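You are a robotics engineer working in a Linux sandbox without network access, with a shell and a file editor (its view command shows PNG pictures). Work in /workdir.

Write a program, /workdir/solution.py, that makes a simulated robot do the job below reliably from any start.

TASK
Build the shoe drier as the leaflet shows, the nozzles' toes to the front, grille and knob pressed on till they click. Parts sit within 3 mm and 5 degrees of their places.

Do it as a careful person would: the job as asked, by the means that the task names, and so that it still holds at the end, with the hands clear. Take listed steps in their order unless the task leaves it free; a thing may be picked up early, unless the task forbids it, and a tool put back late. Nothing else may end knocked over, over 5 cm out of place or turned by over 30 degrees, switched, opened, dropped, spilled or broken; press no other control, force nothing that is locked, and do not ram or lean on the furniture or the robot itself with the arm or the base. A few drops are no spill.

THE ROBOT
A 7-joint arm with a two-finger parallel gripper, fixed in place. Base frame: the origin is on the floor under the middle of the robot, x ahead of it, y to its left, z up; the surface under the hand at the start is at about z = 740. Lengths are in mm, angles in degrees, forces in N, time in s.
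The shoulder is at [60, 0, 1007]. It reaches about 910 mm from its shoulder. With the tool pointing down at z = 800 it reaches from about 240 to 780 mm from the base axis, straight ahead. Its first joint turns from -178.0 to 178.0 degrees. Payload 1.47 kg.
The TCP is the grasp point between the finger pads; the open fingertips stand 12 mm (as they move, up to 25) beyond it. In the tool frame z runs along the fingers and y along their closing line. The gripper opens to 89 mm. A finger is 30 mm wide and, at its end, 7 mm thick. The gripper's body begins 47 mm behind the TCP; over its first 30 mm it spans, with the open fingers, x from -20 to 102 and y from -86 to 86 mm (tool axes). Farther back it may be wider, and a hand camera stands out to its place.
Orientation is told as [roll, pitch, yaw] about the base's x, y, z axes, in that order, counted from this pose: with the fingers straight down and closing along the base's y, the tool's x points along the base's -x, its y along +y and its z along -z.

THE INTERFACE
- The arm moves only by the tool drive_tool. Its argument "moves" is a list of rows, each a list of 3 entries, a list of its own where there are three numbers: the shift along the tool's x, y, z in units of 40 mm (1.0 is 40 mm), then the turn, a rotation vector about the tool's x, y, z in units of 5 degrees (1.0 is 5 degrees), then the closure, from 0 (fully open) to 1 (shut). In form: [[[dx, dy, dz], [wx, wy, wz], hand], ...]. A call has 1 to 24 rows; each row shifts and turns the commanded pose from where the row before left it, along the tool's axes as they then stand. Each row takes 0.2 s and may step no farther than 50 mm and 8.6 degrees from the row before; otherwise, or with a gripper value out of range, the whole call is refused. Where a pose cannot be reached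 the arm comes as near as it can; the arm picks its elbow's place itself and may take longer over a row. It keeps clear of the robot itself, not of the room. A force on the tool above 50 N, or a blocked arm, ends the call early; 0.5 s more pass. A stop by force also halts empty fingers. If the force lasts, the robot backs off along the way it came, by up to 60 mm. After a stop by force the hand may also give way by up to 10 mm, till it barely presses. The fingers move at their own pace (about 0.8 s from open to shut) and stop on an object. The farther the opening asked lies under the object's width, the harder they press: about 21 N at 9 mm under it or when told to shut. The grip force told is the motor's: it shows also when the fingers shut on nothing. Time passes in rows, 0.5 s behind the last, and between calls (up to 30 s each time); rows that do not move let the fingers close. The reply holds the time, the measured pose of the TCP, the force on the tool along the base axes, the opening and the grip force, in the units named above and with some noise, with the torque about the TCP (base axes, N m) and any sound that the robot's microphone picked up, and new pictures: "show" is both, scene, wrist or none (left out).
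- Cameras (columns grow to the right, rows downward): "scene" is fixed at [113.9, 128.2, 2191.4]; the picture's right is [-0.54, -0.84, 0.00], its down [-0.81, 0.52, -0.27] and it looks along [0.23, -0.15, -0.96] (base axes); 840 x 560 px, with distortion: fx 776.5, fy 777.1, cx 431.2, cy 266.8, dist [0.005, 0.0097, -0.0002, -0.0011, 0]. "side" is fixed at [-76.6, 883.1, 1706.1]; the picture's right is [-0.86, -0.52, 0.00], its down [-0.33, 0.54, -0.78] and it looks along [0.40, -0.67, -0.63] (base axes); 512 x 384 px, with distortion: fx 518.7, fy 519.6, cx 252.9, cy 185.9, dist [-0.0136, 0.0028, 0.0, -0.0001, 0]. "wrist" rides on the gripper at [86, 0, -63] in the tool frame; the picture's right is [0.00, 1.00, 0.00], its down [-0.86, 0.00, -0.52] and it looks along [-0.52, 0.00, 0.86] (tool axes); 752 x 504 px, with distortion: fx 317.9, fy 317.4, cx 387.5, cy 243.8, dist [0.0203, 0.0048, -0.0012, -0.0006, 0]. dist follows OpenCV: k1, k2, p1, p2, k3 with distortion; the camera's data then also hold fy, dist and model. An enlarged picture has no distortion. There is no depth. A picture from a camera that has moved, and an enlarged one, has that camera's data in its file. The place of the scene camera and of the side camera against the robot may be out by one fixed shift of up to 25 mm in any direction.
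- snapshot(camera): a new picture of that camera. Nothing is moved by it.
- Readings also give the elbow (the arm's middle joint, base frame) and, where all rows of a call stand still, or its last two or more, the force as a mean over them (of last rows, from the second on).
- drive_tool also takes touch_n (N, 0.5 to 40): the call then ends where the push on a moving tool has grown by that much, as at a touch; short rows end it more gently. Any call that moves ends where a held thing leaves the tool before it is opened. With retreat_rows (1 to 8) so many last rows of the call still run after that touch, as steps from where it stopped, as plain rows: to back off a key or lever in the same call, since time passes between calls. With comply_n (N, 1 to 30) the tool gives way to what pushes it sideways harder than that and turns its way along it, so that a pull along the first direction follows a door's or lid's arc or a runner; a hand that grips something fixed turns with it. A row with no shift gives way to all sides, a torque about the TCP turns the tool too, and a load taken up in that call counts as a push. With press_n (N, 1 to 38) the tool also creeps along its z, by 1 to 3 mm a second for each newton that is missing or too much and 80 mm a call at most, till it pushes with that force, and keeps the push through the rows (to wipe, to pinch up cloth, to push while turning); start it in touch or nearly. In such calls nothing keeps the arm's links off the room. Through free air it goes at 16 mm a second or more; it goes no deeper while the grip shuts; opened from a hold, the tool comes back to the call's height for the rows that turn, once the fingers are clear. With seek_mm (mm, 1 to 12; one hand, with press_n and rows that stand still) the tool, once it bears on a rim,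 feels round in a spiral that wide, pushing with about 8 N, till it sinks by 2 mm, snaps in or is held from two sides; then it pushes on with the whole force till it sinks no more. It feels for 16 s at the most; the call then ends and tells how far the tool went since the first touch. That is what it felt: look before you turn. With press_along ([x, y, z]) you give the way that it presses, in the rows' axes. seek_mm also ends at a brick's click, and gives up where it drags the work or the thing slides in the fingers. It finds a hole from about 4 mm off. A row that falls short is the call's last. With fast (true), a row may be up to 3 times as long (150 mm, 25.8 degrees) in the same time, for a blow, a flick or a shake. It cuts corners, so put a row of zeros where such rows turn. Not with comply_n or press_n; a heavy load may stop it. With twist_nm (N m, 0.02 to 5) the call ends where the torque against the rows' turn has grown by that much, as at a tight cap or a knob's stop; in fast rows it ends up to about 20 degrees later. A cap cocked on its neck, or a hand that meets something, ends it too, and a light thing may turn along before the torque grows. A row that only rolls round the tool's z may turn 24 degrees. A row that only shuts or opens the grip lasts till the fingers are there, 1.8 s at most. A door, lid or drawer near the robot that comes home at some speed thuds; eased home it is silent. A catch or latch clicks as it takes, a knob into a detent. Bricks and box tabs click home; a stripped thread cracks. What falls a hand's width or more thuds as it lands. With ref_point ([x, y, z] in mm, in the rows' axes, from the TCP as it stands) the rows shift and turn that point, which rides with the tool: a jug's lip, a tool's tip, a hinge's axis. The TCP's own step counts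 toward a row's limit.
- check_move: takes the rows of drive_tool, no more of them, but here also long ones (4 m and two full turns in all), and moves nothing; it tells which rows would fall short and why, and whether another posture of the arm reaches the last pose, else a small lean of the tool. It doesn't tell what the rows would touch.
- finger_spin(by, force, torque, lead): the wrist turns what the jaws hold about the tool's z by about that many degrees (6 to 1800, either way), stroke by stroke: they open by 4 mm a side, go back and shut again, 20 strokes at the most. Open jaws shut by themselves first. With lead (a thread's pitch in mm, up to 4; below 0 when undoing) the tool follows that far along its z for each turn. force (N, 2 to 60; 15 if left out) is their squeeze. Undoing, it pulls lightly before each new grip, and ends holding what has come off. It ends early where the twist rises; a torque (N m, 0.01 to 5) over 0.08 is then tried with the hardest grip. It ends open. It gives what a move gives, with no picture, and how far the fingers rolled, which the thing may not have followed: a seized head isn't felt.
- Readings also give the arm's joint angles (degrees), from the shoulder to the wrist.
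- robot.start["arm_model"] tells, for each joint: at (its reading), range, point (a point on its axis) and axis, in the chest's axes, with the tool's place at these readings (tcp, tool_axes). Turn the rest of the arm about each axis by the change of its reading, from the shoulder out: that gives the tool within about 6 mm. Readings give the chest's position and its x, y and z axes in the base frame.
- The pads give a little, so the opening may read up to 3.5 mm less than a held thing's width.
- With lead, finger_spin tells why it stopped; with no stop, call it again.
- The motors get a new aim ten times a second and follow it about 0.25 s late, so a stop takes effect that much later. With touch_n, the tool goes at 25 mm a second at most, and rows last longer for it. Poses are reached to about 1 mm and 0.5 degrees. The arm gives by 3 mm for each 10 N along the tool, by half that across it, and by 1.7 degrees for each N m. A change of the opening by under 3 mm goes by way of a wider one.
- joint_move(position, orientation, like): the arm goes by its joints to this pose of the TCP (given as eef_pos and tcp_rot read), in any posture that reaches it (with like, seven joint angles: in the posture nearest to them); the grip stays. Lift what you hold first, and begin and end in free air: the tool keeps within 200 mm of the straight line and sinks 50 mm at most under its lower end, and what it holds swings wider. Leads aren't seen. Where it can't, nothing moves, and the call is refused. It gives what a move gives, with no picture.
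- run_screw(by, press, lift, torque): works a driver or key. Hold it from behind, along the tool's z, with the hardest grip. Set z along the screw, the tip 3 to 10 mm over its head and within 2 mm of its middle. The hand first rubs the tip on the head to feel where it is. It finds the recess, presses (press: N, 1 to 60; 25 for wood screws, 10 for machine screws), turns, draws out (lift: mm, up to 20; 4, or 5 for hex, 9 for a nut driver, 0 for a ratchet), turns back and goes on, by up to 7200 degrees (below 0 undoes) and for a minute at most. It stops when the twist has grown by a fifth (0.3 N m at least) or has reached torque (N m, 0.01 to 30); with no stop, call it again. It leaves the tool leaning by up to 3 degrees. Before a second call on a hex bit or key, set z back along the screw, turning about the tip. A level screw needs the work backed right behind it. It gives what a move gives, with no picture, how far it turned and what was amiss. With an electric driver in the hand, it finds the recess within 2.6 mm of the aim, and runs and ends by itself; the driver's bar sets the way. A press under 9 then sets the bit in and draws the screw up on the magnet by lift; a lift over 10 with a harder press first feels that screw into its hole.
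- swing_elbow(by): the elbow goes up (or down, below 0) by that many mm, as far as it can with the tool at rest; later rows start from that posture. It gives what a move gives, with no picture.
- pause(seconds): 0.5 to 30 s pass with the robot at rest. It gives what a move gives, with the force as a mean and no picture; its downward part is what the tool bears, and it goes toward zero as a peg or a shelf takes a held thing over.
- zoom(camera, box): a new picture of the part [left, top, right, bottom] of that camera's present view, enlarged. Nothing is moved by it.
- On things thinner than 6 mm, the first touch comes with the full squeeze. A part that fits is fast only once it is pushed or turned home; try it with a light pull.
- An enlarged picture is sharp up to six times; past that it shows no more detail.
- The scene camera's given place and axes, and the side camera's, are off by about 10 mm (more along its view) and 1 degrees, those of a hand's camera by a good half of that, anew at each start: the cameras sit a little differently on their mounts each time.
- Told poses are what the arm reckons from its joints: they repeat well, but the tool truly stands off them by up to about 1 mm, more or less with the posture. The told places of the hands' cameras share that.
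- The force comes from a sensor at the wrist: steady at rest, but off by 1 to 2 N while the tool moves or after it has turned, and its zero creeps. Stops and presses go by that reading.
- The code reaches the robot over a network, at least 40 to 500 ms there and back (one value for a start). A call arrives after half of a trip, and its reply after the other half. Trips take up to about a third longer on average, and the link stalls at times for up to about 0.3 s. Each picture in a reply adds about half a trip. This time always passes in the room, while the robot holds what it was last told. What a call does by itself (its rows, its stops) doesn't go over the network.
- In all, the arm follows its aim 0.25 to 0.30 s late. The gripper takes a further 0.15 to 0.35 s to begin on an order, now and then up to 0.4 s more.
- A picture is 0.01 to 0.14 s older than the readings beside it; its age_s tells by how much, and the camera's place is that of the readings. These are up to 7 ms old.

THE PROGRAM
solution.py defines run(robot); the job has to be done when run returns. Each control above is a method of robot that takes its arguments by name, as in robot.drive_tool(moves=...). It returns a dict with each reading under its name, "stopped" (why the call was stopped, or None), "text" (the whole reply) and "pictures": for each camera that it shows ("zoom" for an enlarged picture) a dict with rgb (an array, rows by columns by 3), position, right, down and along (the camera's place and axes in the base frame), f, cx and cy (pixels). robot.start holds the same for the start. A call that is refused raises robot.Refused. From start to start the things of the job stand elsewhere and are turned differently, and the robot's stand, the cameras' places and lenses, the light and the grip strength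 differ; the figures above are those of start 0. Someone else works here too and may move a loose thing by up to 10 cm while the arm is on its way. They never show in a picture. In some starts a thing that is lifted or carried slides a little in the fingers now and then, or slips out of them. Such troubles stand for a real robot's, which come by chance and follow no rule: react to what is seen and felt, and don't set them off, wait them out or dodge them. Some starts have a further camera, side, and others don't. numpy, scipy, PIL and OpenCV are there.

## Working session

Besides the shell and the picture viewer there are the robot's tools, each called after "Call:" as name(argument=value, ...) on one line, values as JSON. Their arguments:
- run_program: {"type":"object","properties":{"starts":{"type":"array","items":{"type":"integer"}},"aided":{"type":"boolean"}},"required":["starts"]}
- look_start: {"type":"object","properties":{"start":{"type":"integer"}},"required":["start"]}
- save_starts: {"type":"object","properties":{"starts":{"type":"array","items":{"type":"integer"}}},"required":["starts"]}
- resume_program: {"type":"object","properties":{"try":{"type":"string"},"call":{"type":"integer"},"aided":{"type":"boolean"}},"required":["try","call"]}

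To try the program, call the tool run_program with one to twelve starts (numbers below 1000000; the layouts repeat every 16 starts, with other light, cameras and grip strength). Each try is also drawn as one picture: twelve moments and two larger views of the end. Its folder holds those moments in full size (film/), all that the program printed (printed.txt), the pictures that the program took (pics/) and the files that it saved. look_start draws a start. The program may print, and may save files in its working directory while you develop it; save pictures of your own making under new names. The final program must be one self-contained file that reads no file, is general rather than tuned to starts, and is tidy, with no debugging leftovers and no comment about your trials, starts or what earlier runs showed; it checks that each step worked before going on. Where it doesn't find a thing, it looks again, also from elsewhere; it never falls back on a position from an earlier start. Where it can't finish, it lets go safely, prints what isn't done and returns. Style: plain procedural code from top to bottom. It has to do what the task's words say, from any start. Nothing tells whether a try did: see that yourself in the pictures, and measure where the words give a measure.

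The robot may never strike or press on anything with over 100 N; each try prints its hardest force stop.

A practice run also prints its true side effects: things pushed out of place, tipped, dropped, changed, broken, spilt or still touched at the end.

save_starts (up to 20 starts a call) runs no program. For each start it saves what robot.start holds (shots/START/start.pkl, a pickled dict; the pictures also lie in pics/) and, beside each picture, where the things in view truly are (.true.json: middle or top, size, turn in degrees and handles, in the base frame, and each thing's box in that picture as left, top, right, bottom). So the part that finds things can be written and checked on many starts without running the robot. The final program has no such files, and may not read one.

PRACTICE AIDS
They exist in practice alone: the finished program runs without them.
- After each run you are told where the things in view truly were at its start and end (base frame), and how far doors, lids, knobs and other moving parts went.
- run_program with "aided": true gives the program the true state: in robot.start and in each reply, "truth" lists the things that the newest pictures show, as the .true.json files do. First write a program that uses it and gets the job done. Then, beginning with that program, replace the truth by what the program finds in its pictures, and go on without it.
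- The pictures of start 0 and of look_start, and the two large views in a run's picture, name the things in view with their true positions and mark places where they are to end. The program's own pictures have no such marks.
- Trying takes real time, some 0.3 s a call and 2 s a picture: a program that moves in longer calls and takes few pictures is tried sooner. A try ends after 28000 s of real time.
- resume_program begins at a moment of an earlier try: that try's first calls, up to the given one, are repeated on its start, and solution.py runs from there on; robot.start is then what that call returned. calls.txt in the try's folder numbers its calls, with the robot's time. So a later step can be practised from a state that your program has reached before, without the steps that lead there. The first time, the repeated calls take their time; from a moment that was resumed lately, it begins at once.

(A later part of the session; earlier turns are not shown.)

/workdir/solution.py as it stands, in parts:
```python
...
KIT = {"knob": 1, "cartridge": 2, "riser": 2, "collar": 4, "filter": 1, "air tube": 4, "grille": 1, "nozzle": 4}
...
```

Call:
run_program(starts=[9012,9013,9014,9015,9026,9019])

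```text
start 9012: the program ran to its end; ended at 1001 s after 576 calls; force stops 0; side effects: none; picture: runs/042_start9012/film.png
truly, at the start (base frame, mm): drip collar middle [41.0, 443.0, 758.0], turned -134.0 degrees; air tube middle [197.0, 766.0, 758.0], turned -139.0 degrees; nozzle middle [477.0, 88.0, 784.0], turned -45.0 degrees; drip collar middle [59.0, 611.0, 748.0], turned -53.0 degrees; air tube middle [112.0, 415.0, 792.0], turned -133.0 degrees; nozzle middle [555.0, 11.0, 784.0], turned -45.0 degrees; drip collar middle [-18.0, 494.0, 755.0], turned -74.0 degrees; air tube middle [292.0, 639.0, 792.0], turned 121.0 degrees; riser tube middle [619.0, 216.0, 782.0], turned 16.0 degrees; nozzle middle [559.0, 170.0, 784.0], turned -45.0 degrees; drip collar middle [204.0, 518.0, 758.0], turned -136.0 degrees; air tube middle [308.0, 511.0, 792.0], turned 151.0 degrees; riser tube middle [609.0, -32.0, 782.0], turned -13.0 degrees; nozzle middle [636.0, 92.0, 784.0], turned -45.0 degrees; charcoal cartridge middle [410.0, 139.0, 772.0], turned 64.0 degrees; charcoal cartridge middle [457.0, 158.0, 772.0], turned 35.0 degrees
truly, at the end (base frame, mm): drip collar middle [535.0, 309.0, 803.0], turned 136.0 degrees; air tube middle [316.0, 402.0, 845.0], turned 180.0 degrees; nozzle middle [464.0, 238.0, 906.0], turned -44.0 degrees; drip collar middle [472.0, 246.0, 803.0], turned 157.0 degrees; air tube middle [472.0, 246.0, 845.0], turned 167.0 degrees; nozzle middle [527.0, 301.0, 956.0], turned -45.0 degrees; drip collar middle [316.0, 402.0, 803.0], turned -104.0 degrees; air tube middle [536.0, 310.0, 845.0], turned 76.0 degrees; riser tube middle [535.0, 310.0, 905.0], turned 31.0 degrees; nozzle middle [307.0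, 394.0, 906.0], turned -45.0 degrees; drip collar middle [379.0, 465.0, 803.0], turned -105.0 degrees; air tube middle [380.0, 465.0, 845.0], turned 150.0 degrees; riser tube middle [380.0, 465.0, 905.0], turned 46.0 degrees; nozzle middle [372.0, 458.0, 956.0], turned -45.0 degrees; charcoal cartridge middle [368.0, 362.0, 817.0], turned 94.0 degrees; charcoal cartridge middle [433.0, 297.0, 817.0], turned 20.0 degrees
The shoe drier is built.

start 9013: the program ran to its end; ended at 1034 s after 568 calls; force stops 0; side effects: none; picture: runs/042_start9013/film.png
truly, at the start (base frame, mm): drip collar middle [338.0, 409.0, 748.0], turned 131.0 degrees; air tube middle [524.0, 348.0, 792.0], turned 67.0 degrees; nozzle middle [350.0, -275.0, 784.0], turned -90.0 degrees; drip collar middle [336.0, 234.0, 758.0], turned 110.0 degrees; air tube middle [607.0, 297.0, 792.0], turned 83.0 degrees; nozzle middle [350.0, -385.0, 784.0], turned -90.0 degrees; drip collar middle [431.0, 364.0, 757.0], turned -131.0 degrees; air tube middle [513.0, 254.0, 792.0], turned 178.0 degrees; riser tube middle [575.0, -309.0, 782.0], turned 24.0 degrees; nozzle middle [465.0, -275.0, 784.0], turned -90.0 degrees; drip collar middle [436.0, 196.0, 758.0], turned 32.0 degrees; air tube middle [534.0, 140.0, 792.0], turned -43.0 degrees; riser tube middle [644.0, -376.0, 772.0], turned 1.0 degrees; nozzle middle [465.0, -385.0, 784.0], turned -90.0 degrees; charcoal cartridge middle [285.0, 136.0, 772.0], turned 176.0 degrees; charcoal cartridge middle [540.0, -413.0, 772.0], turned 160.0 degrees
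truly, at the end (base frame, mm): drip collar middle [547.0, 60.0, 803.0], turned 87.0 degrees; air tube middle [457.0, 61.0, 845.0], turned 53.0 degrees; nozzle middle [445.0, -160.0, 906.0], turned -90.0 degrees; drip collar middle [547.0, -160.0, 803.0], turned 35.0 degrees; air tube middle [547.0, -160.0, 845.0], turned 37.0 degrees; nozzle middle [537.0, -160.0, 956.0], turned -90.0 degrees; drip collar middle [456.0, -160.0, 803.0], turned 136.0 degrees; air tube middle [547.0, 61.0, 845.0], turned 148.0 degrees; riser tube middle [548.0, 60.0, 905.0], turned 54.0 degrees; nozzle middle [445.0, 61.0, 906.0], turned -91.0 degrees; drip collar middle [458.0, 60.0, 803.0], turned 17.0 degrees; air tube middle [456.0, -160.0, 845.0], turned -119.0 degrees; riser tube middle [548.0, -160.0, 905.0], turned 16.0 degrees; nozzle middle [536.0, 60.0, 956.0], turned -90.0 degrees; charcoal cartridge middle [466.0, -3.0, 817.0], turned 146.0 degrees; charcoal cartridge middle [466.0, -96.0, 817.0], turned -170.0 degrees
The shoe drier is built.

start 9014: the program ran to its end; ended at 819 s after 580 calls; force stops 0; side effects: none; picture: runs/042_start9014/film.png
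truly, at the start (base frame, mm): drip collar middle [328.0, 421.0, 758.0], turned 146.0 degrees; air tube middle [651.0, 254.0, 792.0], turned 101.0 degrees; nozzle middle [400.0, -175.0, 784.0], turned -90.0 degrees; drip collar middle [644.0, 343.0, 758.0], turned 25.0 degrees; air tube middle [378.0, 506.0, 782.0], turned 46.0 degrees; nozzle middle [387.0, -282.0, 784.0], turned 67.0 degrees; drip collar middle [485.0, 447.0, 758.0], turned -67.0 degrees; air tube middle [571.0, 273.0, 792.0], turned 77.0 degrees; riser tube middle [425.0, -352.0, 782.0], turned -154.0 degrees; nozzle middle [515.0, -175.0, 784.0], turned -90.0 degrees; drip collar middle [520.0, 353.0, 758.0], turned -97.0 degrees; air tube middle [620.0, 485.0, 782.0], turned 140.0 degrees; riser tube middle [478.0, -426.0, 758.0], turned 176.0 degrees; nozzle middle [515.0, -285.0, 784.0], turned -90.0 degrees; charcoal cartridge middle [346.0, -109.0, 772.0], turned -116.0 degrees; charcoal cartridge middle [433.0, -54.0, 772.0], turned 121.0 degrees
truly, at the end (base frame, mm): drip collar middle [508.0, -60.0, 803.0], turned 177.0 degrees; air tube middle [507.0, 160.0, 845.0], turned 85.0 degrees; nozzle middle [496.0, -61.0, 906.0], turned -91.0 degrees; drip collar middle [598.0, -60.0, 803.0], turned -34.0 degrees; air tube middle [596.0, -59.0, 845.0], turned -14.0 degrees; nozzle middle [584.0, -60.0, 956.0], turned -91.0 degrees; drip collar middle [598.0, 160.0, 803.0], turned -96.0 degrees; air tube middle [597.0, 161.0, 845.0], turned 62.0 degrees; riser tube middle [597.0, 161.0, 905.0], turned -93.0 degrees; nozzle middle [496.0, 160.0, 906.0], turned -89.0 degrees; drip collar middle [507.0, 161.0, 803.0], turned -112.0 degrees; air tube middle [507.0, -60.0, 845.0], turned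 65.0 degrees; riser tube middle [596.0, -60.0, 905.0], turned -147.0 degrees; nozzle middle [586.0, 161.0, 956.0], turned -90.0 degrees; charcoal cartridge middle [516.0, 97.0, 817.0], turned -87.0 degrees; charcoal cartridge middle [516.0, 4.0, 817.0], turned 122.0 degrees
The shoe drier is built.

start 9015: the program ran to its end; ended at 951 s after 615 calls; force stops 0; side effects: none; picture: runs/042_start9015/film.png
truly, at the start (base frame, mm): drip collar middle [454.0, 503.0, 748.0], turned -114.0 degrees; air tube middle [568.0, 483.0, 782.0], turned 58.0 degrees; nozzle middle [500.0, -175.0, 784.0], turned -90.0 degrees; drip collar middle [744.0, 266.0, 758.0], turned -114.0 degrees; air tube middle [633.0, 349.0, 792.0], turned 5.0 degrees; nozzle middle [485.0, -276.0, 784.0], turned 124.0 degrees; drip collar middle [565.0, 410.0, 758.0], turned -90.0 degrees; air tube middle [476.0, 246.0, 792.0], turned -151.0 degrees; riser tube middle [839.0, -293.0, 758.0], turned 80.0 degrees; nozzle middle [615.0, -175.0, 784.0], turned -90.0 degrees; drip collar middle [730.0, 421.0, 758.0], turned 8.0 degrees; air tube middle [662.0, 486.0, 782.0], turned 106.0 degrees; riser tube middle [609.0, -343.0, 782.0], turned -91.0 degrees; nozzle middle [615.0, -285.0, 784.0], turned -90.0 degrees; charcoal cartridge middle [614.0, 267.0, 772.0], turned -6.0 degrees; charcoal cartridge middle [444.0, 49.0, 772.0], turned 109.0 degrees
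truly, at the end (base frame, mm): drip collar middle [698.0, 160.0, 803.0], turned -175.0 degrees; air tube middle [607.0, 160.0, 845.0], turned 28.0 degrees; nozzle middle [596.0, -60.0, 906.0], turned -89.0 degrees; drip collar middle [698.0, -60.0, 803.0], turned -173.0 degrees; air tube middle [698.0, -60.0, 845.0], turned -25.0 degrees; nozzle middle [685.0, -59.0, 956.0], turned -92.0 degrees; drip collar middle [607.0, 160.0, 803.0], turned -135.0 degrees; air tube middle [698.0, 161.0, 845.0], turned -166.0 degrees; riser tube middle [698.0, -59.0, 905.0], turned -44.0 degrees; nozzle middle [595.0, 160.0, 906.0], turned -89.0 degrees; drip collar middle [607.0, -60.0, 803.0], turned -21.0 degrees; air tube middle [607.0, -60.0, 845.0], turned 61.0 degrees; riser tube middle [697.0, 160.0, 905.0], turned -1.0 degrees; nozzle middle [685.0, 159.0, 956.0], turned -89.0 degrees; charcoal cartridge middle [616.0, 96.0, 817.0], turned -20.0 degrees; charcoal cartridge middle [616.0, 4.0, 817.0], turned 109.0 degrees
The shoe drier is built.

start 9026: the program ran to its end; ended at 912 s after 679 calls; force stops 0; side effects: none; picture: runs/042_start9026/film.png
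truly, at the start (base frame, mm): drip collar middle [474.0, 485.0, 758.0], turned -168.0 degrees; air tube middle [735.0, 315.0, 792.0], turned -158.0 degrees; nozzle middle [479.0, -113.0, 783.0], turned 152.0 degrees; drip collar middle [622.0, 550.0, 748.0], turned -143.0 degrees; air tube middle [552.0, 296.0, 792.0], turned 80.0 degrees; nozzle middle [500.0, -235.0, 784.0], turned -90.0 degrees; drip collar middle [725.0, 480.0, 758.0], turned -115.0 degrees; air tube middle [655.0, 296.0, 792.0], turned -91.0 degrees; riser tube middle [722.0, -149.0, 782.0], turned -21.0 degrees; nozzle middle [572.0, -143.0, 769.0], turned 153.0 degrees; drip collar middle [553.0, 392.0, 758.0], turned 160.0 degrees; air tube middle [429.0, 359.0, 792.0], turned 158.0 degrees; riser tube middle [458.0, -303.0, 782.0], turned -57.0 degrees; nozzle middle [615.0, -235.0, 784.0], turned -90.0 degrees; charcoal cartridge middle [769.0, 89.0, 772.0], turned -95.0 degrees; charcoal cartridge middle [454.0, 0.0, 772.0], turned -33.0 degrees
truly, at the end (base frame, mm): drip collar middle [697.0, 210.0, 803.0], turned -166.0 degrees; air tube middle [607.0, 210.0, 845.0], turned -159.0 degrees; nozzle middle [685.0, 210.0, 956.0], turned -90.0 degrees; drip collar middle [607.0, 210.0, 803.0], turned 111.0 degrees; air tube middle [697.0, -10.0, 845.0], turned 50.0 degrees; nozzle middle [595.0, -10.0, 906.0], turned -89.0 degrees; drip collar middle [607.0, -10.0, 803.0], turned -55.0 degrees; air tube middle [607.0, -10.0, 845.0], turned -152.0 degrees; riser tube middle [696.0, 210.0, 905.0], turned 69.0 degrees; nozzle middle [685.0, -10.0, 956.0], turned -92.0 degrees; drip collar middle [698.0, -10.0, 803.0], turned 100.0 degrees; air tube middle [697.0, 210.0, 845.0],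 turned 127.0 degrees; riser tube middle [697.0, -10.0, 905.0], turned -28.0 degrees; nozzle middle [596.0, 210.0, 906.0], turned -90.0 degrees; charcoal cartridge middle [617.0, 54.0, 817.0], turned -95.0 degrees; charcoal cartridge middle [617.0, 146.0, 817.0], turned -18.0 degrees
The shoe drier is built.

start 9019: the program ran to its end; ended at 864 s after 622 calls; force stops 0; side effects: none; picture: runs/042_start9019/film.png
truly, at the start (base frame, mm): drip collar middle [448.0, 487.0, 748.0], turned -22.0 degrees; air tube middle [438.0, 344.0, 792.0], turned -174.0 degrees; nozzle middle [400.0, -175.0, 784.0], turned -90.0 degrees; drip collar middle [353.0, 384.0, 758.0], turned -54.0 degrees; air tube middle [359.0, 530.0, 757.0], turned 176.0 degrees; nozzle middle [400.0, -285.0, 784.0], turned -90.0 degrees; drip collar middle [351.0, 241.0, 758.0], turned -102.0 degrees; air tube middle [554.0, 339.0, 792.0], turned -180.0 degrees; riser tube middle [399.0, -100.0, 782.0], turned -159.0 degrees; nozzle middle [498.0, -180.0, 783.0], turned 129.0 degrees; drip collar middle [623.0, 390.0, 758.0], turned -158.0 degrees; air tube middle [545.0, 522.0, 758.0], turned 177.0 degrees; riser tube middle [660.0, -334.0, 782.0], turned 145.0 degrees; nozzle middle [515.0, -285.0, 784.0], turned -90.0 degrees; charcoal cartridge middle [315.0, -18.0, 762.0], turned -49.0 degrees; charcoal cartridge middle [711.0, -201.0, 762.0], turned 86.0 degrees
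truly, at the end (base frame, mm): drip collar middle [507.0, -60.0, 803.0], turned -67.0 degrees; air tube middle [508.0, 160.0, 845.0], turned 155.0 degrees; nozzle middle [496.0, 161.0, 906.0], turned -90.0 degrees; drip collar middle [598.0, -60.0, 803.0], turned -99.0 degrees; air tube middle [597.0, 160.0, 845.0], turned -178.0 degrees; nozzle middle [586.0, 160.0, 956.0], turned -90.0 degrees; drip collar middle [508.0, 160.0, 803.0], turned -57.0 degrees; air tube middle [508.0, -60.0, 845.0], turned 151.0 degrees; riser tube middle [597.0, -60.0, 905.0], turned -144.0 degrees; nozzle middle [585.0, -59.0, 956.0], turned -90.0 degrees; drip collar middle [597.0, 160.0, 803.0], turned -173.0 degrees; air tube middle [597.0, -60.0, 845.0], turned 135.0 degrees; riser tube middle [597.0, 160.0, 905.0], turned -170.0 degrees; nozzle middle [496.0, -60.0, 906.0], turned -90.0 degrees; charcoal cartridge middle [516.0, 5.0, 817.0], turned -43.0 degrees; charcoal cartridge middle [517.0, 97.0, 817.0], turned 116.0 degrees
The shoe drier is built.
```

```bash
cd /workdir/dev && timeout 570 python v1.py 042 2>&1 | tail -12
```

```text
042_start9012 grille 0.94 0.1mm 0.4deg dz 0.0 | knob 0.91 0.3mm 2.0deg dz 0.2 []
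042_start9013 grille 0.92 0.6mm 0.4deg dz 0.5 | knob 0.89 0.6mm 1.8deg dz 0.1 []
042_start9014 grille 0.93 0.4mm 0.5deg dz -0.4 | knob 0.92 0.4mm 2.5deg dz -0.3 []
042_start9015 grille 0.91 0.2mm 0.6deg dz -0.1 | knob 0.92 0.5mm 1.5deg dz -0.2 []
042_start9019 grille 0.87 0.6mm 0.9deg dz 0.5 | knob 0.91 0.3mm 1.7deg dz 0.1 [('339', 4, 'zdjjdzddjjdz')]
042_start9026 grille 0.88 0.2mm 0.5deg dz 0.0 | knob 0.92 0.4mm 0.7deg dz -0.4 [('270', 4, 'zdjdzddddddddjjdz')]
```

```bash
cd /workdir/runs/041_start9007 && cat printed.txt | head; ls pics | awk -F_ '$1>=490 && $1<=520' | grep png | tr '\n' ' '; echo; awk '$1>=490 && $1<=525' calls.txt | cut -c1-200
```

```text
The shoe drier is built.
490_zoom.png 495_zoom.png 499_zoom.png 503_zoom.png 517_zoom.png 
490 842.5 s zoom
491 846.8 s drive_tool
492 848.6 s joint_move
493 849.8 s drive_tool
494 850.2 s zoom
495 852.5 s drive_tool
496 854.6 s joint_move
497 855.9 s drive_tool
498 856.3 s zoom
499 858.3 s drive_tool
500 861.0 s drive_tool
501 862.5 s drive_tool
502 863.9 s drive_tool
503 866.2 s drive_tool
504 866.6 s zoom
505 868.8 s drive_tool
506 870.8 s joint_move
507 871.9 s drive_tool
508 872.3 s zoom
509 873.1 s zoom
510 875.9 s drive_tool
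511 879.6 s drive_tool
512 881.6 s drive_tool
513 883.5 s drive_tool
514 883.9 s zoom
515 886.8 s drive_tool
516 889.0 s joint_move
517 890.1 s drive_tool
518 890.5 s zoom
519 892.8 s drive_tool
520 895.0 s joint_move
521 896.3 s drive_tool
522 896.7 s zoom
523 898.5 s drive_tool
524 901.4 s drive_tool
525 903.2 s drive_tool
```

View /workdir/dev/o1.png

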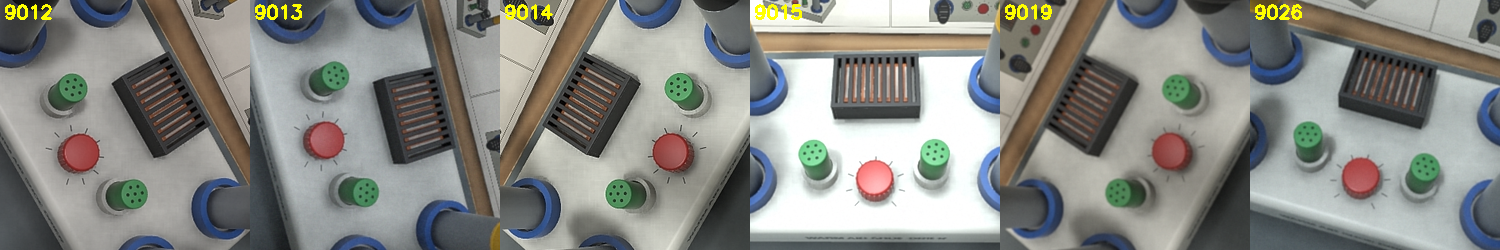

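View /workdir/dev/o2.png

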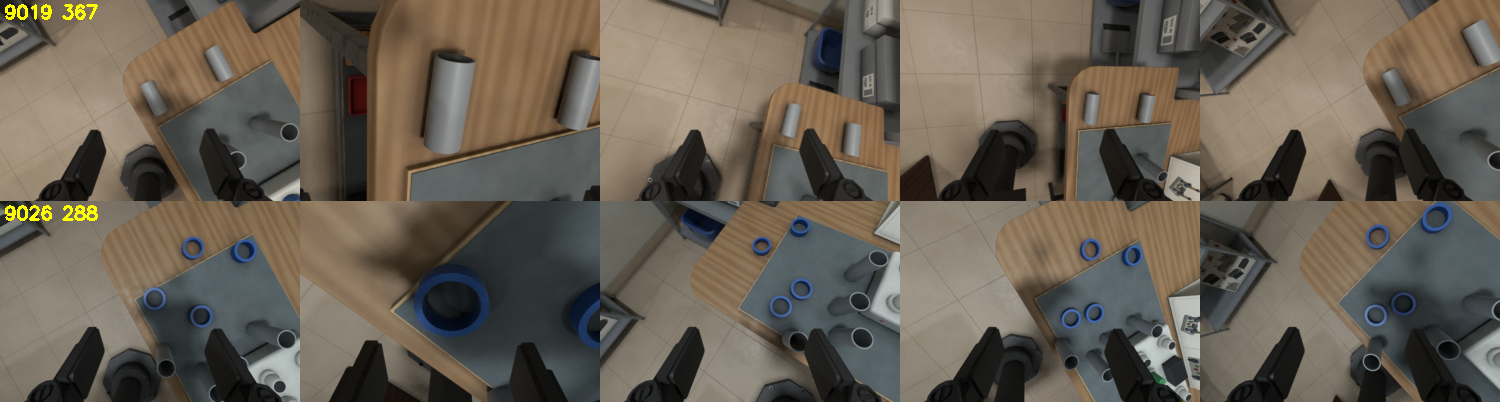

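```bash
cd /workdir/dev && python - <<'E'
import glob,os,cv2,numpy as np
d='/workdir/runs/041_start9007'
Z=sorted(glob.glob(d+'/pics/*_zoom.png'),key=lambda f:int(os.path.basename(f).split('_')[0]))
n=[int(os.path.basename(f).split('_')[0]) for f in Z]
calls=[l.split() for l in open(d+'/calls.txt') if l.split()[0].isdigit()]; zi=[i for i,c in enumerate(calls) if c[-1]=='zoom']
i=n.index(499)
for c in calls[zi[i-2]:zi[i+8]+1]: print(' '.join(c), n[zi.index(calls.index(c))] if c[-1]=='zoom' else '')
ims=[]
for f in Z[i-1:i+8]:
    im=cv2.resize(cv2.imread(f),(450,302),interpolation=cv2.INTER_AREA); cv2.putText(im,os.path.basename(f)[:3],(4,18),0,.6,(0,255,255),2); ims.append(im)
cv2.imwrite('o3.png',np.vstack([np.hstack(ims[k:k+3]) for k in (0,3,6)]))
E
grep -n "^def " ../solution.py | sed -n 60,140p
```

```text
441 764.0 s zoom 490
442 766.8 s drive_tool 
443 771.2 s drive_tool 
444 773.0 s drive_tool 
445 775.1 s drive_tool 
446 775.5 s zoom 495
447 778.9 s drive_tool 
448 780.6 s joint_move 
449 781.7 s drive_tool 
450 782.1 s zoom 499
451 784.3 s drive_tool 
452 786.5 s joint_move 
453 787.9 s drive_tool 
454 788.2 s zoom 503
455 790.2 s drive_tool 
456 793.1 s drive_tool 
457 794.9 s drive_tool 
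458 796.2 s drive_tool 
459 798.6 s drive_tool 
460 800.1 s drive_tool 
461 802.0 s drive_tool 
462 804.0 s drive_tool 
463 805.4 s drive_tool 
464 807.2 s joint_move 
465 809.1 s joint_move 
466 810.3 s drive_tool 
467 810.7 s zoom 517
468 812.2 s drive_tool 
469 814.8 s joint_move 
470 815.9 s drive_tool 
471 816.3 s zoom 521
472 817.9 s drive_tool 
473 819.6 s joint_move 
474 820.8 s drive_tool 
475 821.2 s zoom 525
476 823.3 s drive_tool 
477 824.5 s drive_tool 
478 826.7 s joint_move 
479 828.8 s joint_move 
480 830.0 s drive_tool 
481 830.3 s zoom 531
482 831.9 s drive_tool 
483 833.8 s joint_move 
484 835.7 s joint_move 
485 836.9 s drive_tool 
486 837.2 s zoom 536
487 838.8 s drive_tool 
488 840.9 s joint_move 
489 842.1 s drive_tool 
490 842.5 s zoom 541
491 846.8 s drive_tool 
492 848.6 s joint_move 
493 849.8 s drive_tool 
494 850.2 s zoom 545
677:def in_the_way(kind, pose, view, others):
684:def edge_gaps(view, pixels, normals):
690:def edge_offsets(view, pixels, normals, reach):
706:def pixels_per_mm(view, point):
710:def search(kind, pose, views, spread, axes=np.eye(4), others=()):
728:def refine(kind, pose, views, spread, axes=np.eye(4), others=(), reaches=(3, 2, 1.5)):
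749:def edge_match(kind, pose, views, others=()):
766:def spot_base(view, level):
783:def base_in(view, pose, spread):
792:def find_base(cell):
806:def calibrate(cell):
844:def bench_views(cell, aside, height):
851:def views_round(cell, point, spread, height, radius=None):
866:def ranked(entries):
871:def coloured(kind, view, pixels):
875:def colour_match(kind, pose, views, others=()):
886:def likeness(kind, pose, views, others=()):
895:def tilts_of(kind, stance):
909:def attitudes(kind, stance, step):
922:def on_ground(cell, spots):
932:def best_views(views, point, others, count):
943:def tiles_in(cell, views):
954:def guesses(kind, poses, tiles, count):
977:def fitted(kind, pose, views, others, reach=3):
991:def overlaps(cell, kind, pose):
999:def missing(cell, kind):
1003:def empty_seats(cell):
1007:def seat_pose(cell, place):
1011:def find_in_seat(cell, views):
1023:def stray_tiles(cell, kind, views):
1051:def find_parts(cell, views, least=0.5):
1074:def find_leaflet(cell, views):
1107:def pinch(width, pitch, beyond):
1114:def upright_holds(kind, pitch):
1134:def fallen_holds(kind, pitch):
1142:def grasps_of(kind):
1154:def squared(kind, pose):
1161:def backed(tools, length):
1168:def skyline(cell, but):
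1182:def headroom(cell, maps, points):
1189:def efforts(cell, maps, tools, widths):
1213:def grasp_efforts(cell, maps, kind, pose):
1218:def transfer(kind, here, there):
1226:def free_spots(cell, part):
1238:def way_stations(cell, part, stance):
1246:def misgivings(cell, tools):
1251:def plan(cell, part, goal, stops):
1271:def pinches(cell, maps, frame, points, bite):
1296:def extraction(cell, part, place, bite):
1315:def best_plan(cell, parts, goal):
1334:def forget(cell, part):
1338:def all_known(cell):
1342:def review(cell, views):
1354:def survey(cell):
1368:def unspun(kind, pose, like):
1373:def upended(kind, pose):
1377:def twins(kind, pose):
1384:def offset(part, goal):
1391:def moved_base(cell, views, mm):
1401:def inspect(cell):
1421:def look_round(cell, point):
1435:def see_part(cell, part, earlier=()):
1452:def right_way_round(cell, part):
1475:def holding(cell):
1479:def let_go(cell):
1485:def views_before(cell, part, grasp):
1495:def pick(cell, way, views):
1526:def see_grip(cell):
1550:def see_seat(cell, place):
1571:def best_tool(cell, goals):
1581:def carry(cell, goals, height):
1596:def lower(cell, goal, depth):
1604:def height_over(cell, goal):
1608:def put_down(cell, stations):
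1619:def press_home(cell, part, force):
1634:def insert(cell, place):
1654:def fit_on(cell, place):
1674:def free_hand(cell):
1696:def new_cell(robot):
1716:def advance(cell, place, looked_round):
1740:def build(cell):
```

View /workdir/dev/o3.png

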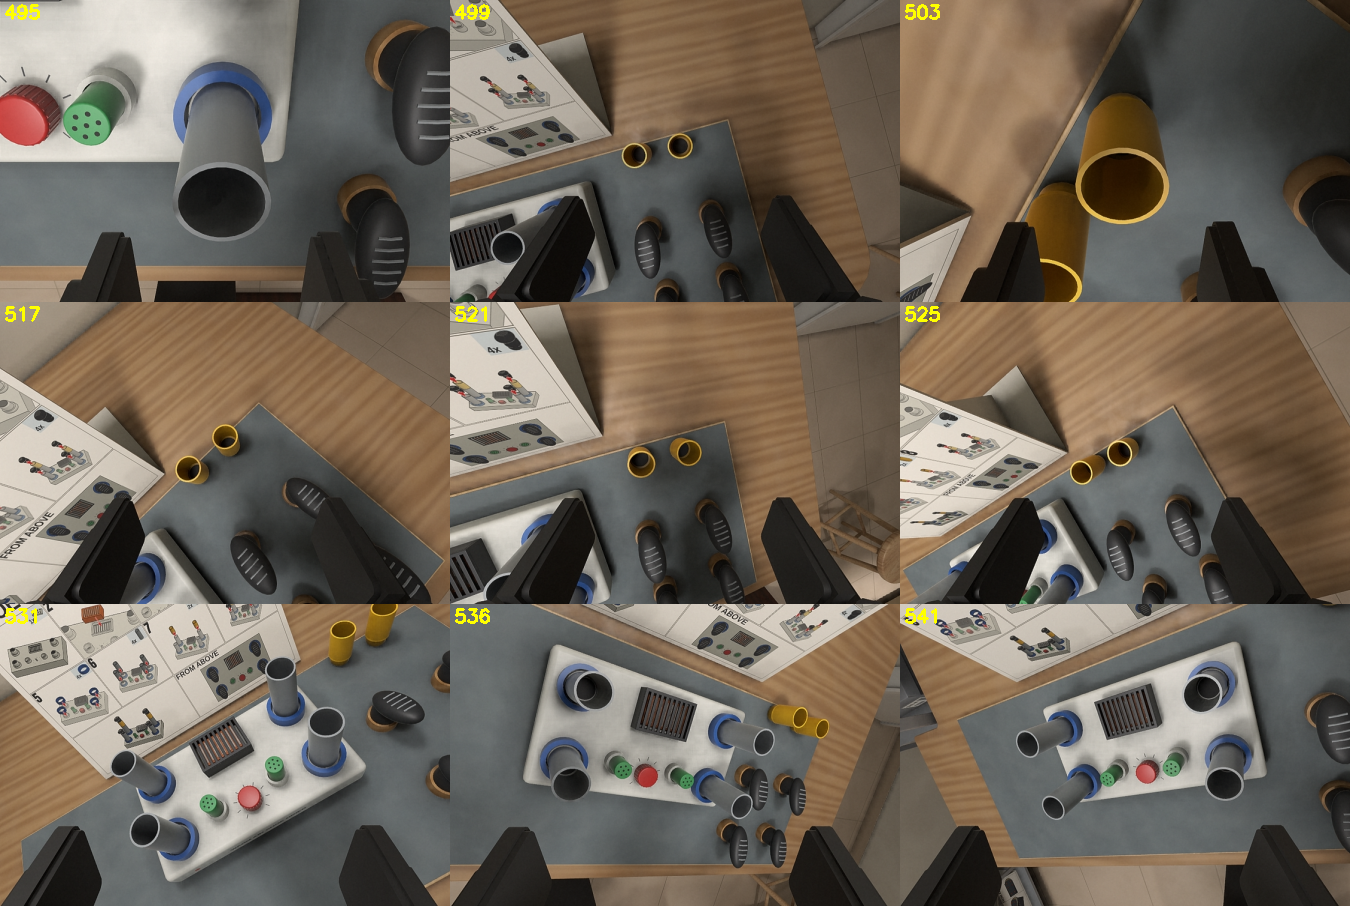

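```bash
cd /workdir && sed -n 1421,1525p solution.py; sed -n 1716,1769p solution.py; cd dev; timeout 400 python v2.py 042_start9026:288:collar 042_start9019:367:tube 2>&1 | tail
```

```text
def look_round(cell, point):
    """Bring what is known up to date: round a point first, over the whole bench if need be."""
    set_width(cell, FULL_WIDTH)
    views = views_round(cell, point, 90, 330)
    review(cell, views)
    if moved_base(cell, views, 2) is not None:
        inspect(cell)
    find_in_seat(cell, views)
    if not all_known(cell):
        find_parts(cell, views)
    if not all_known(cell):
        survey(cell)


def see_part(cell, part, earlier=()):
    """Measure a part from where the hand is, helped by earlier views. If it isn't there, it is forgotten."""
    kind, pose, others = part["kind"], part["pose"], obstacles(cell, [part])
    view = take_view(cell, middle_of(kind, pose), 75)
    seen = fitted(kind, pose, [view, *earlier], others, 2)[1]
    seen = refine(kind, seen, [view], (1, 1, 0, 0, 0, 1), others=others)
    score = likeness(kind, seen, [view], others)
    part["pose"] = unspun(kind, seen, pose)
    if score < 0.5:
        forget(cell, part)
    return score >= 0.5


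# Only the marks on one end tell the top of these parts from the foot. That share of them has to show.
MARK_SHARES = {"filter": 0.4, "grille": 0.72, "cartridge": 0.3, "knob": 0.5}


def right_way_round(cell, part):
    """Look at an end of a part for its marks. If they belie the part's pose, it is upended and False is given."""
    kind, believed, others = part["kind"], part["pose"], obstacles(cell, [part])
    if kind not in MARK_SHARES:
        return True
    marks = np.concatenate(MARKS[kind])
    marks = marks[marks[:, 0, 2] == marks[0, 0, 2]]
    for marked, plain in itertools.permutations([believed, upended(kind, believed)]):
        end = apply(marked, marks[:, 0].mean(0))
        outward = unit(end - middle_of(kind, marked))
        for view in look(cell, end, end + 280 * unit(outward + UP), 50) if outward[2] > -0.3 else []:
            (score, seen), (other_score, _) = (fitted(kind, pose, [view], others, 2) for pose in (marked, plain))
            _, pixels, normals = in_sight(apply(seen, marks), view, view["fingers"] + others)
            if (max(score, other_score) > 0.5 and len(pixels) > len(marks) / 2
                    and angle_between(view["pose"][:3, 3] - end, outward) < 62):
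                share = (edge_gaps(view, pixels, normals) < 0.8 * pixels_per_mm(view, end)).mean()
                part["pose"] = marked if share > MARK_SHARES[kind] else plain
                return part["pose"] is believed
    return True


# ---------------------------------------------------------------- taking a part

def holding(cell):
    return -6 < cell["reply"]["width"] - cell["span"] < 4


def let_go(cell):
    set_width(cell, max(cell["span"], cell["reply"]["width"]) + MARGIN)
    cell["held"] = None
    drive(cell, [backed(cell["tool"], LIFT)], step=15)


def views_before(cell, part, grasp):
    """A view of a part from above; and one from aside, to tell its height, if the close look won't be aslant."""
    middle = middle_of(part["kind"], part["pose"])
    camera = backed(squared(part["kind"], part["pose"]) @ grasp, LIFT) @ CAMERA
    views = look(cell, middle, middle + 320 * UP)
    if angle_between(camera[:3, 3] - middle, UP) < 18:
        views += look(cell, middle, middle + 240 * UP + 190 * unit(np.cross(UP, middle)), 90)
    return views


def pick(cell, way, views):
    """Look at the part from close by, take it and lift it. True if it is in the hand."""
    part, grasp, cell["span"] = way["part"], way["grasp"], way["width"]
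    part["pose"], cell["width"] = squared(part["kind"], part["pose"]), min(cell["span"] + MARGIN, FULL_WIDTH)
    planned = part["pose"] @ grasp
    cell["failed"].append(planned)
    if not (travel(cell, backed(planned, LIFT)) and see_part(cell, part, views)):
        return False
    goal = part["pose"] @ grasp
    if close(goal, planned, 5, 8):
        free = postures(cell, [goal, backed(goal, LIFT)], WRIST_REACH + 6)[1].all()
    else:
        free = np.isfinite(efforts(cell, skyline(cell, [part]), goal[None], np.array([cell["span"]]))[0])
    if not free:
        return False
    drive(cell, [backed(goal, LIFT - 15)], step=15)
    if not drive(cell, [goal], step=5, touch_n=6) and norm((goal - cell["tool"])[:3, 3]) > 2:
        drive(cell, [backed(goal, LIFT)], step=15)
        return False
    set_width(cell, cell["span"] - 12)
    stand(cell, 2)
    miss = inv(cell["tool"]) @ goal
    cell["held"] = part
    cell["grip"] = shift(miss[0, 3], 0, miss[2, 3]) @ turn("y", spin_of(miss)[1]) @ inv(grasp)
    if holding(cell) and drive(cell, [backed(cell["tool"], LIFT)], step=12) and holding(cell):
        cell["failed"].pop()
        return True
    let_go(cell)
    return False


def advance(cell, place, looked_round):
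    """Make one move toward filling a seat. True if the move came off."""
    kind, goal = SEATS[place]["kind"], seat_pose(cell, place)
    loose = [part for part in cell["parts"] if part["kind"] == kind and part["place"] is None]
    way = best_plan(cell, loose, goal)
    if way is None:
        for part in loose:
            forget(cell, part)
        look_round(cell, (loose[0]["pose"] if loose else goal)[:3, 3])
        return False
    part = way["part"]
    cell["width"] = FULL_WIDTH
    if not right_way_round(cell, part):
        return True
    views = views_before(cell, part, way["grasp"])
    done = (looked_round or review(cell, views)) and pick(cell, way, views) and see_grip(cell)
    if done:
        done = put_down(cell, way["stations"]) if way["stations"] else fit_on(cell, place)
    if not done:
        free_hand(cell)
        look_round(cell, np.append(cell["tool"][:2, 3], cell["base"][2, 3]))
    return done


def build(cell):
    """Fill the seats in the leaflet's order, for as long as that gets on."""
    moves, failures = np.zeros((2, len(SEATS)))
    survey(cell)
    done = True
    while empty_seats(cell):
        place = empty_seats(cell)[0]
        if moves[place] > 24 or failures[place] > 11:
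            return
        moves[place] += 1
        done = advance(cell, place, looked_round=not done)
        failures[place] += not done
        if not empty_seats(cell) or not done and failures[place] == 3:
            inspect(cell)


def run(robot):
    """Build the drier, take the hand clear and say what is left undone."""
    cell = new_cell(robot)
    if not any(find_base(cell) and calibrate(cell) for _ in range(2)):
        print("Not done: the drier's base was not found, so nothing is built.")
        return
    try:
        build(cell)
    except robot.Refused as refusal:
        print("The robot refused a move:", refusal)
        free_hand(cell)
    drive(cell, [raised(cell, cell["tool"], cell["base"][2, 3] + 330)[0]])
    left = [SEATS[place]["kind"] for place in empty_seats(cell)]
    print("Not done, still to be fitted: " + ", ".join(left) if left else "The shoe drier is built.")
  File "/workdir/dev/v2.py", line 18, in <module>
    cell['parts']=[]; views=[as_view(cell,load(f),89 if name=='after' else 60) for f in fs]; find_parts(cell,views,.6)
                                                                                             ~~~~~~~~~~^^^^^^^^^^^^^^^
  File "/workdir/src/e_find.py", line 210, in find_parts
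    starts = guesses(kind, attitudes(kind, stance, 15), tiles, 1)
                           ~~~~~~~~~^^^^^^^^^^^^^^^^^^
  File "/workdir/src/e_find.py", line 59, in attitudes
    pose = tilt @ shift(0, 0, -HEIGHTS[kind] / 2)
                               ~~~~~~~^^^^^^
KeyError: 'tube'
```

```bash
cd /workdir && grep -n "^KIT" -A2 solution.py; cd dev; timeout 250 python v2.py 042_start9026:288:collar 2>&1 | tail -3; K=$(python -c "
from off import *
print([k for k in KIT if k not in ('filter','grille','cartridge','knob','collar','riser','nozzle')][0])"); echo $K; timeout 250 python v2.py "042_start9019:367:$K" 2>&1 | tail -3
python - <<'E'
import glob,os
for run,n0 in [('041_start9002',125),('041_start9005',224),('041_start9006',245),('041_start9007',332),('041_start9007',499),('042_start9026',288)]:
    d='/workdir/runs/'+run
    n=sorted(int(os.path.basename(f).split('_')[0]) for f in glob.glob(d+'/pics/*_zoom.png'))
    calls=[l.split() for l in open(d+'/calls.txt') if l.split()[0].isdigit()]; zi=[i for i,c in enumerate(calls) if c[-1]=='zoom']
    i=n.index(n0); cs=calls[zi[i+1]:zi[i+2]+1]
    print(run,n0,' '.join(f"{b[-1][0]}{float(b[1])-float(a[1]):.1f}" for a,b in zip(cs,cs[1:])))
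E
cd /workdir; md5sum solution.py dev/final_041.py; grep -nE "open\(|imread|pickle|truth|imwrite|np\.load|trace" solution.py
```

```text
859:KIT = {"knob": 1, "cartridge": 2, "riser": 2, "collar": 4, "filter": 1, "air tube": 4, "grille": 1, "nozzle": 4}
860-
861-# The least turn about its z after which a part looks the same; the others are round.
042_start9026 collar before [([474.0, 485.0, 758.0], np.float64(1.0), [np.float64(1.0), np.float64(0.96)]), ([552.0, 393.0, 762.0], np.float64(1.0), [np.float64(0.89), np.float64(0.13)])]
042_start9026 collar after [([725.0, 480.0, 758.0], np.float64(1.0), [np.float64(0.95), np.float64(0.96), np.float64(0.97)]), ([622.0, 550.0, 748.0], np.float64(1.0), [np.float64(0.91), np.float64(0.93), np.float64(0.95)]), ([487.0, 416.0, 758.0], np.float64(1.0), [np.float64(0.94), np.float64(0.95), np.float64(0.87)]), ([553.0, 392.0, 758.0], np.float64(1.0), [np.float64(0.93), np.float64(0.93), np.float64(0.87)])]
air tube
042_start9019 air tube before [([358.0, 531.0, 757.0], np.float64(0.0), [np.float64(0.92), np.float64(0.94)]), ([545.0, 522.0, 757.0], np.float64(0.0), [np.float64(0.87), np.float64(0.92)])]
042_start9019 air tube after [([545.0, 523.0, 757.0], np.float64(-0.0), [np.float64(0.88), np.float64(0.71), np.float64(0.87)]), ([358.0, 531.0, 757.0], np.float64(-0.0), [np.float64(0.81), np.float64(0.68), np.float64(0.89)])]
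041_start9002 125 d1.6 d2.5 d1.3 d1.1 d1.3 d1.7 d1.5 d1.1 j2.0 d0.8 z0.2
041_start9005 224 d1.7 d2.6 d1.3 d1.2 d1.6 d1.7 d1.8 d1.2 j3.5 d0.9 z0.2
041_start9006 245 d1.6 d2.7 d1.5 d1.1 d1.5 d1.7 d1.5 d2.4 j1.6 j1.6 d1.5 z0.2
041_start9007 332 d2.0 d2.8 d1.5 d1.4 d1.5 d1.9 d1.8 d1.6 j2.1 d1.1 z0.4
041_start9007 499 d2.0 d2.9 d1.8 d1.3 d2.4 d1.5 d1.9 d2.0 d1.4 j1.8 j1.9 d1.2 z0.4
042_start9026 288 d1.5 d2.3 d1.2 d1.0 d1.2 d1.6 d1.4 d1.1 j1.5 j1.8 d0.7 z0.1
8e1ca45b9a2c03e899dd85a27d935ecd  solution.py
8e1ca45b9a2c03e899dd85a27d935ecd  dev/final_041.py
```

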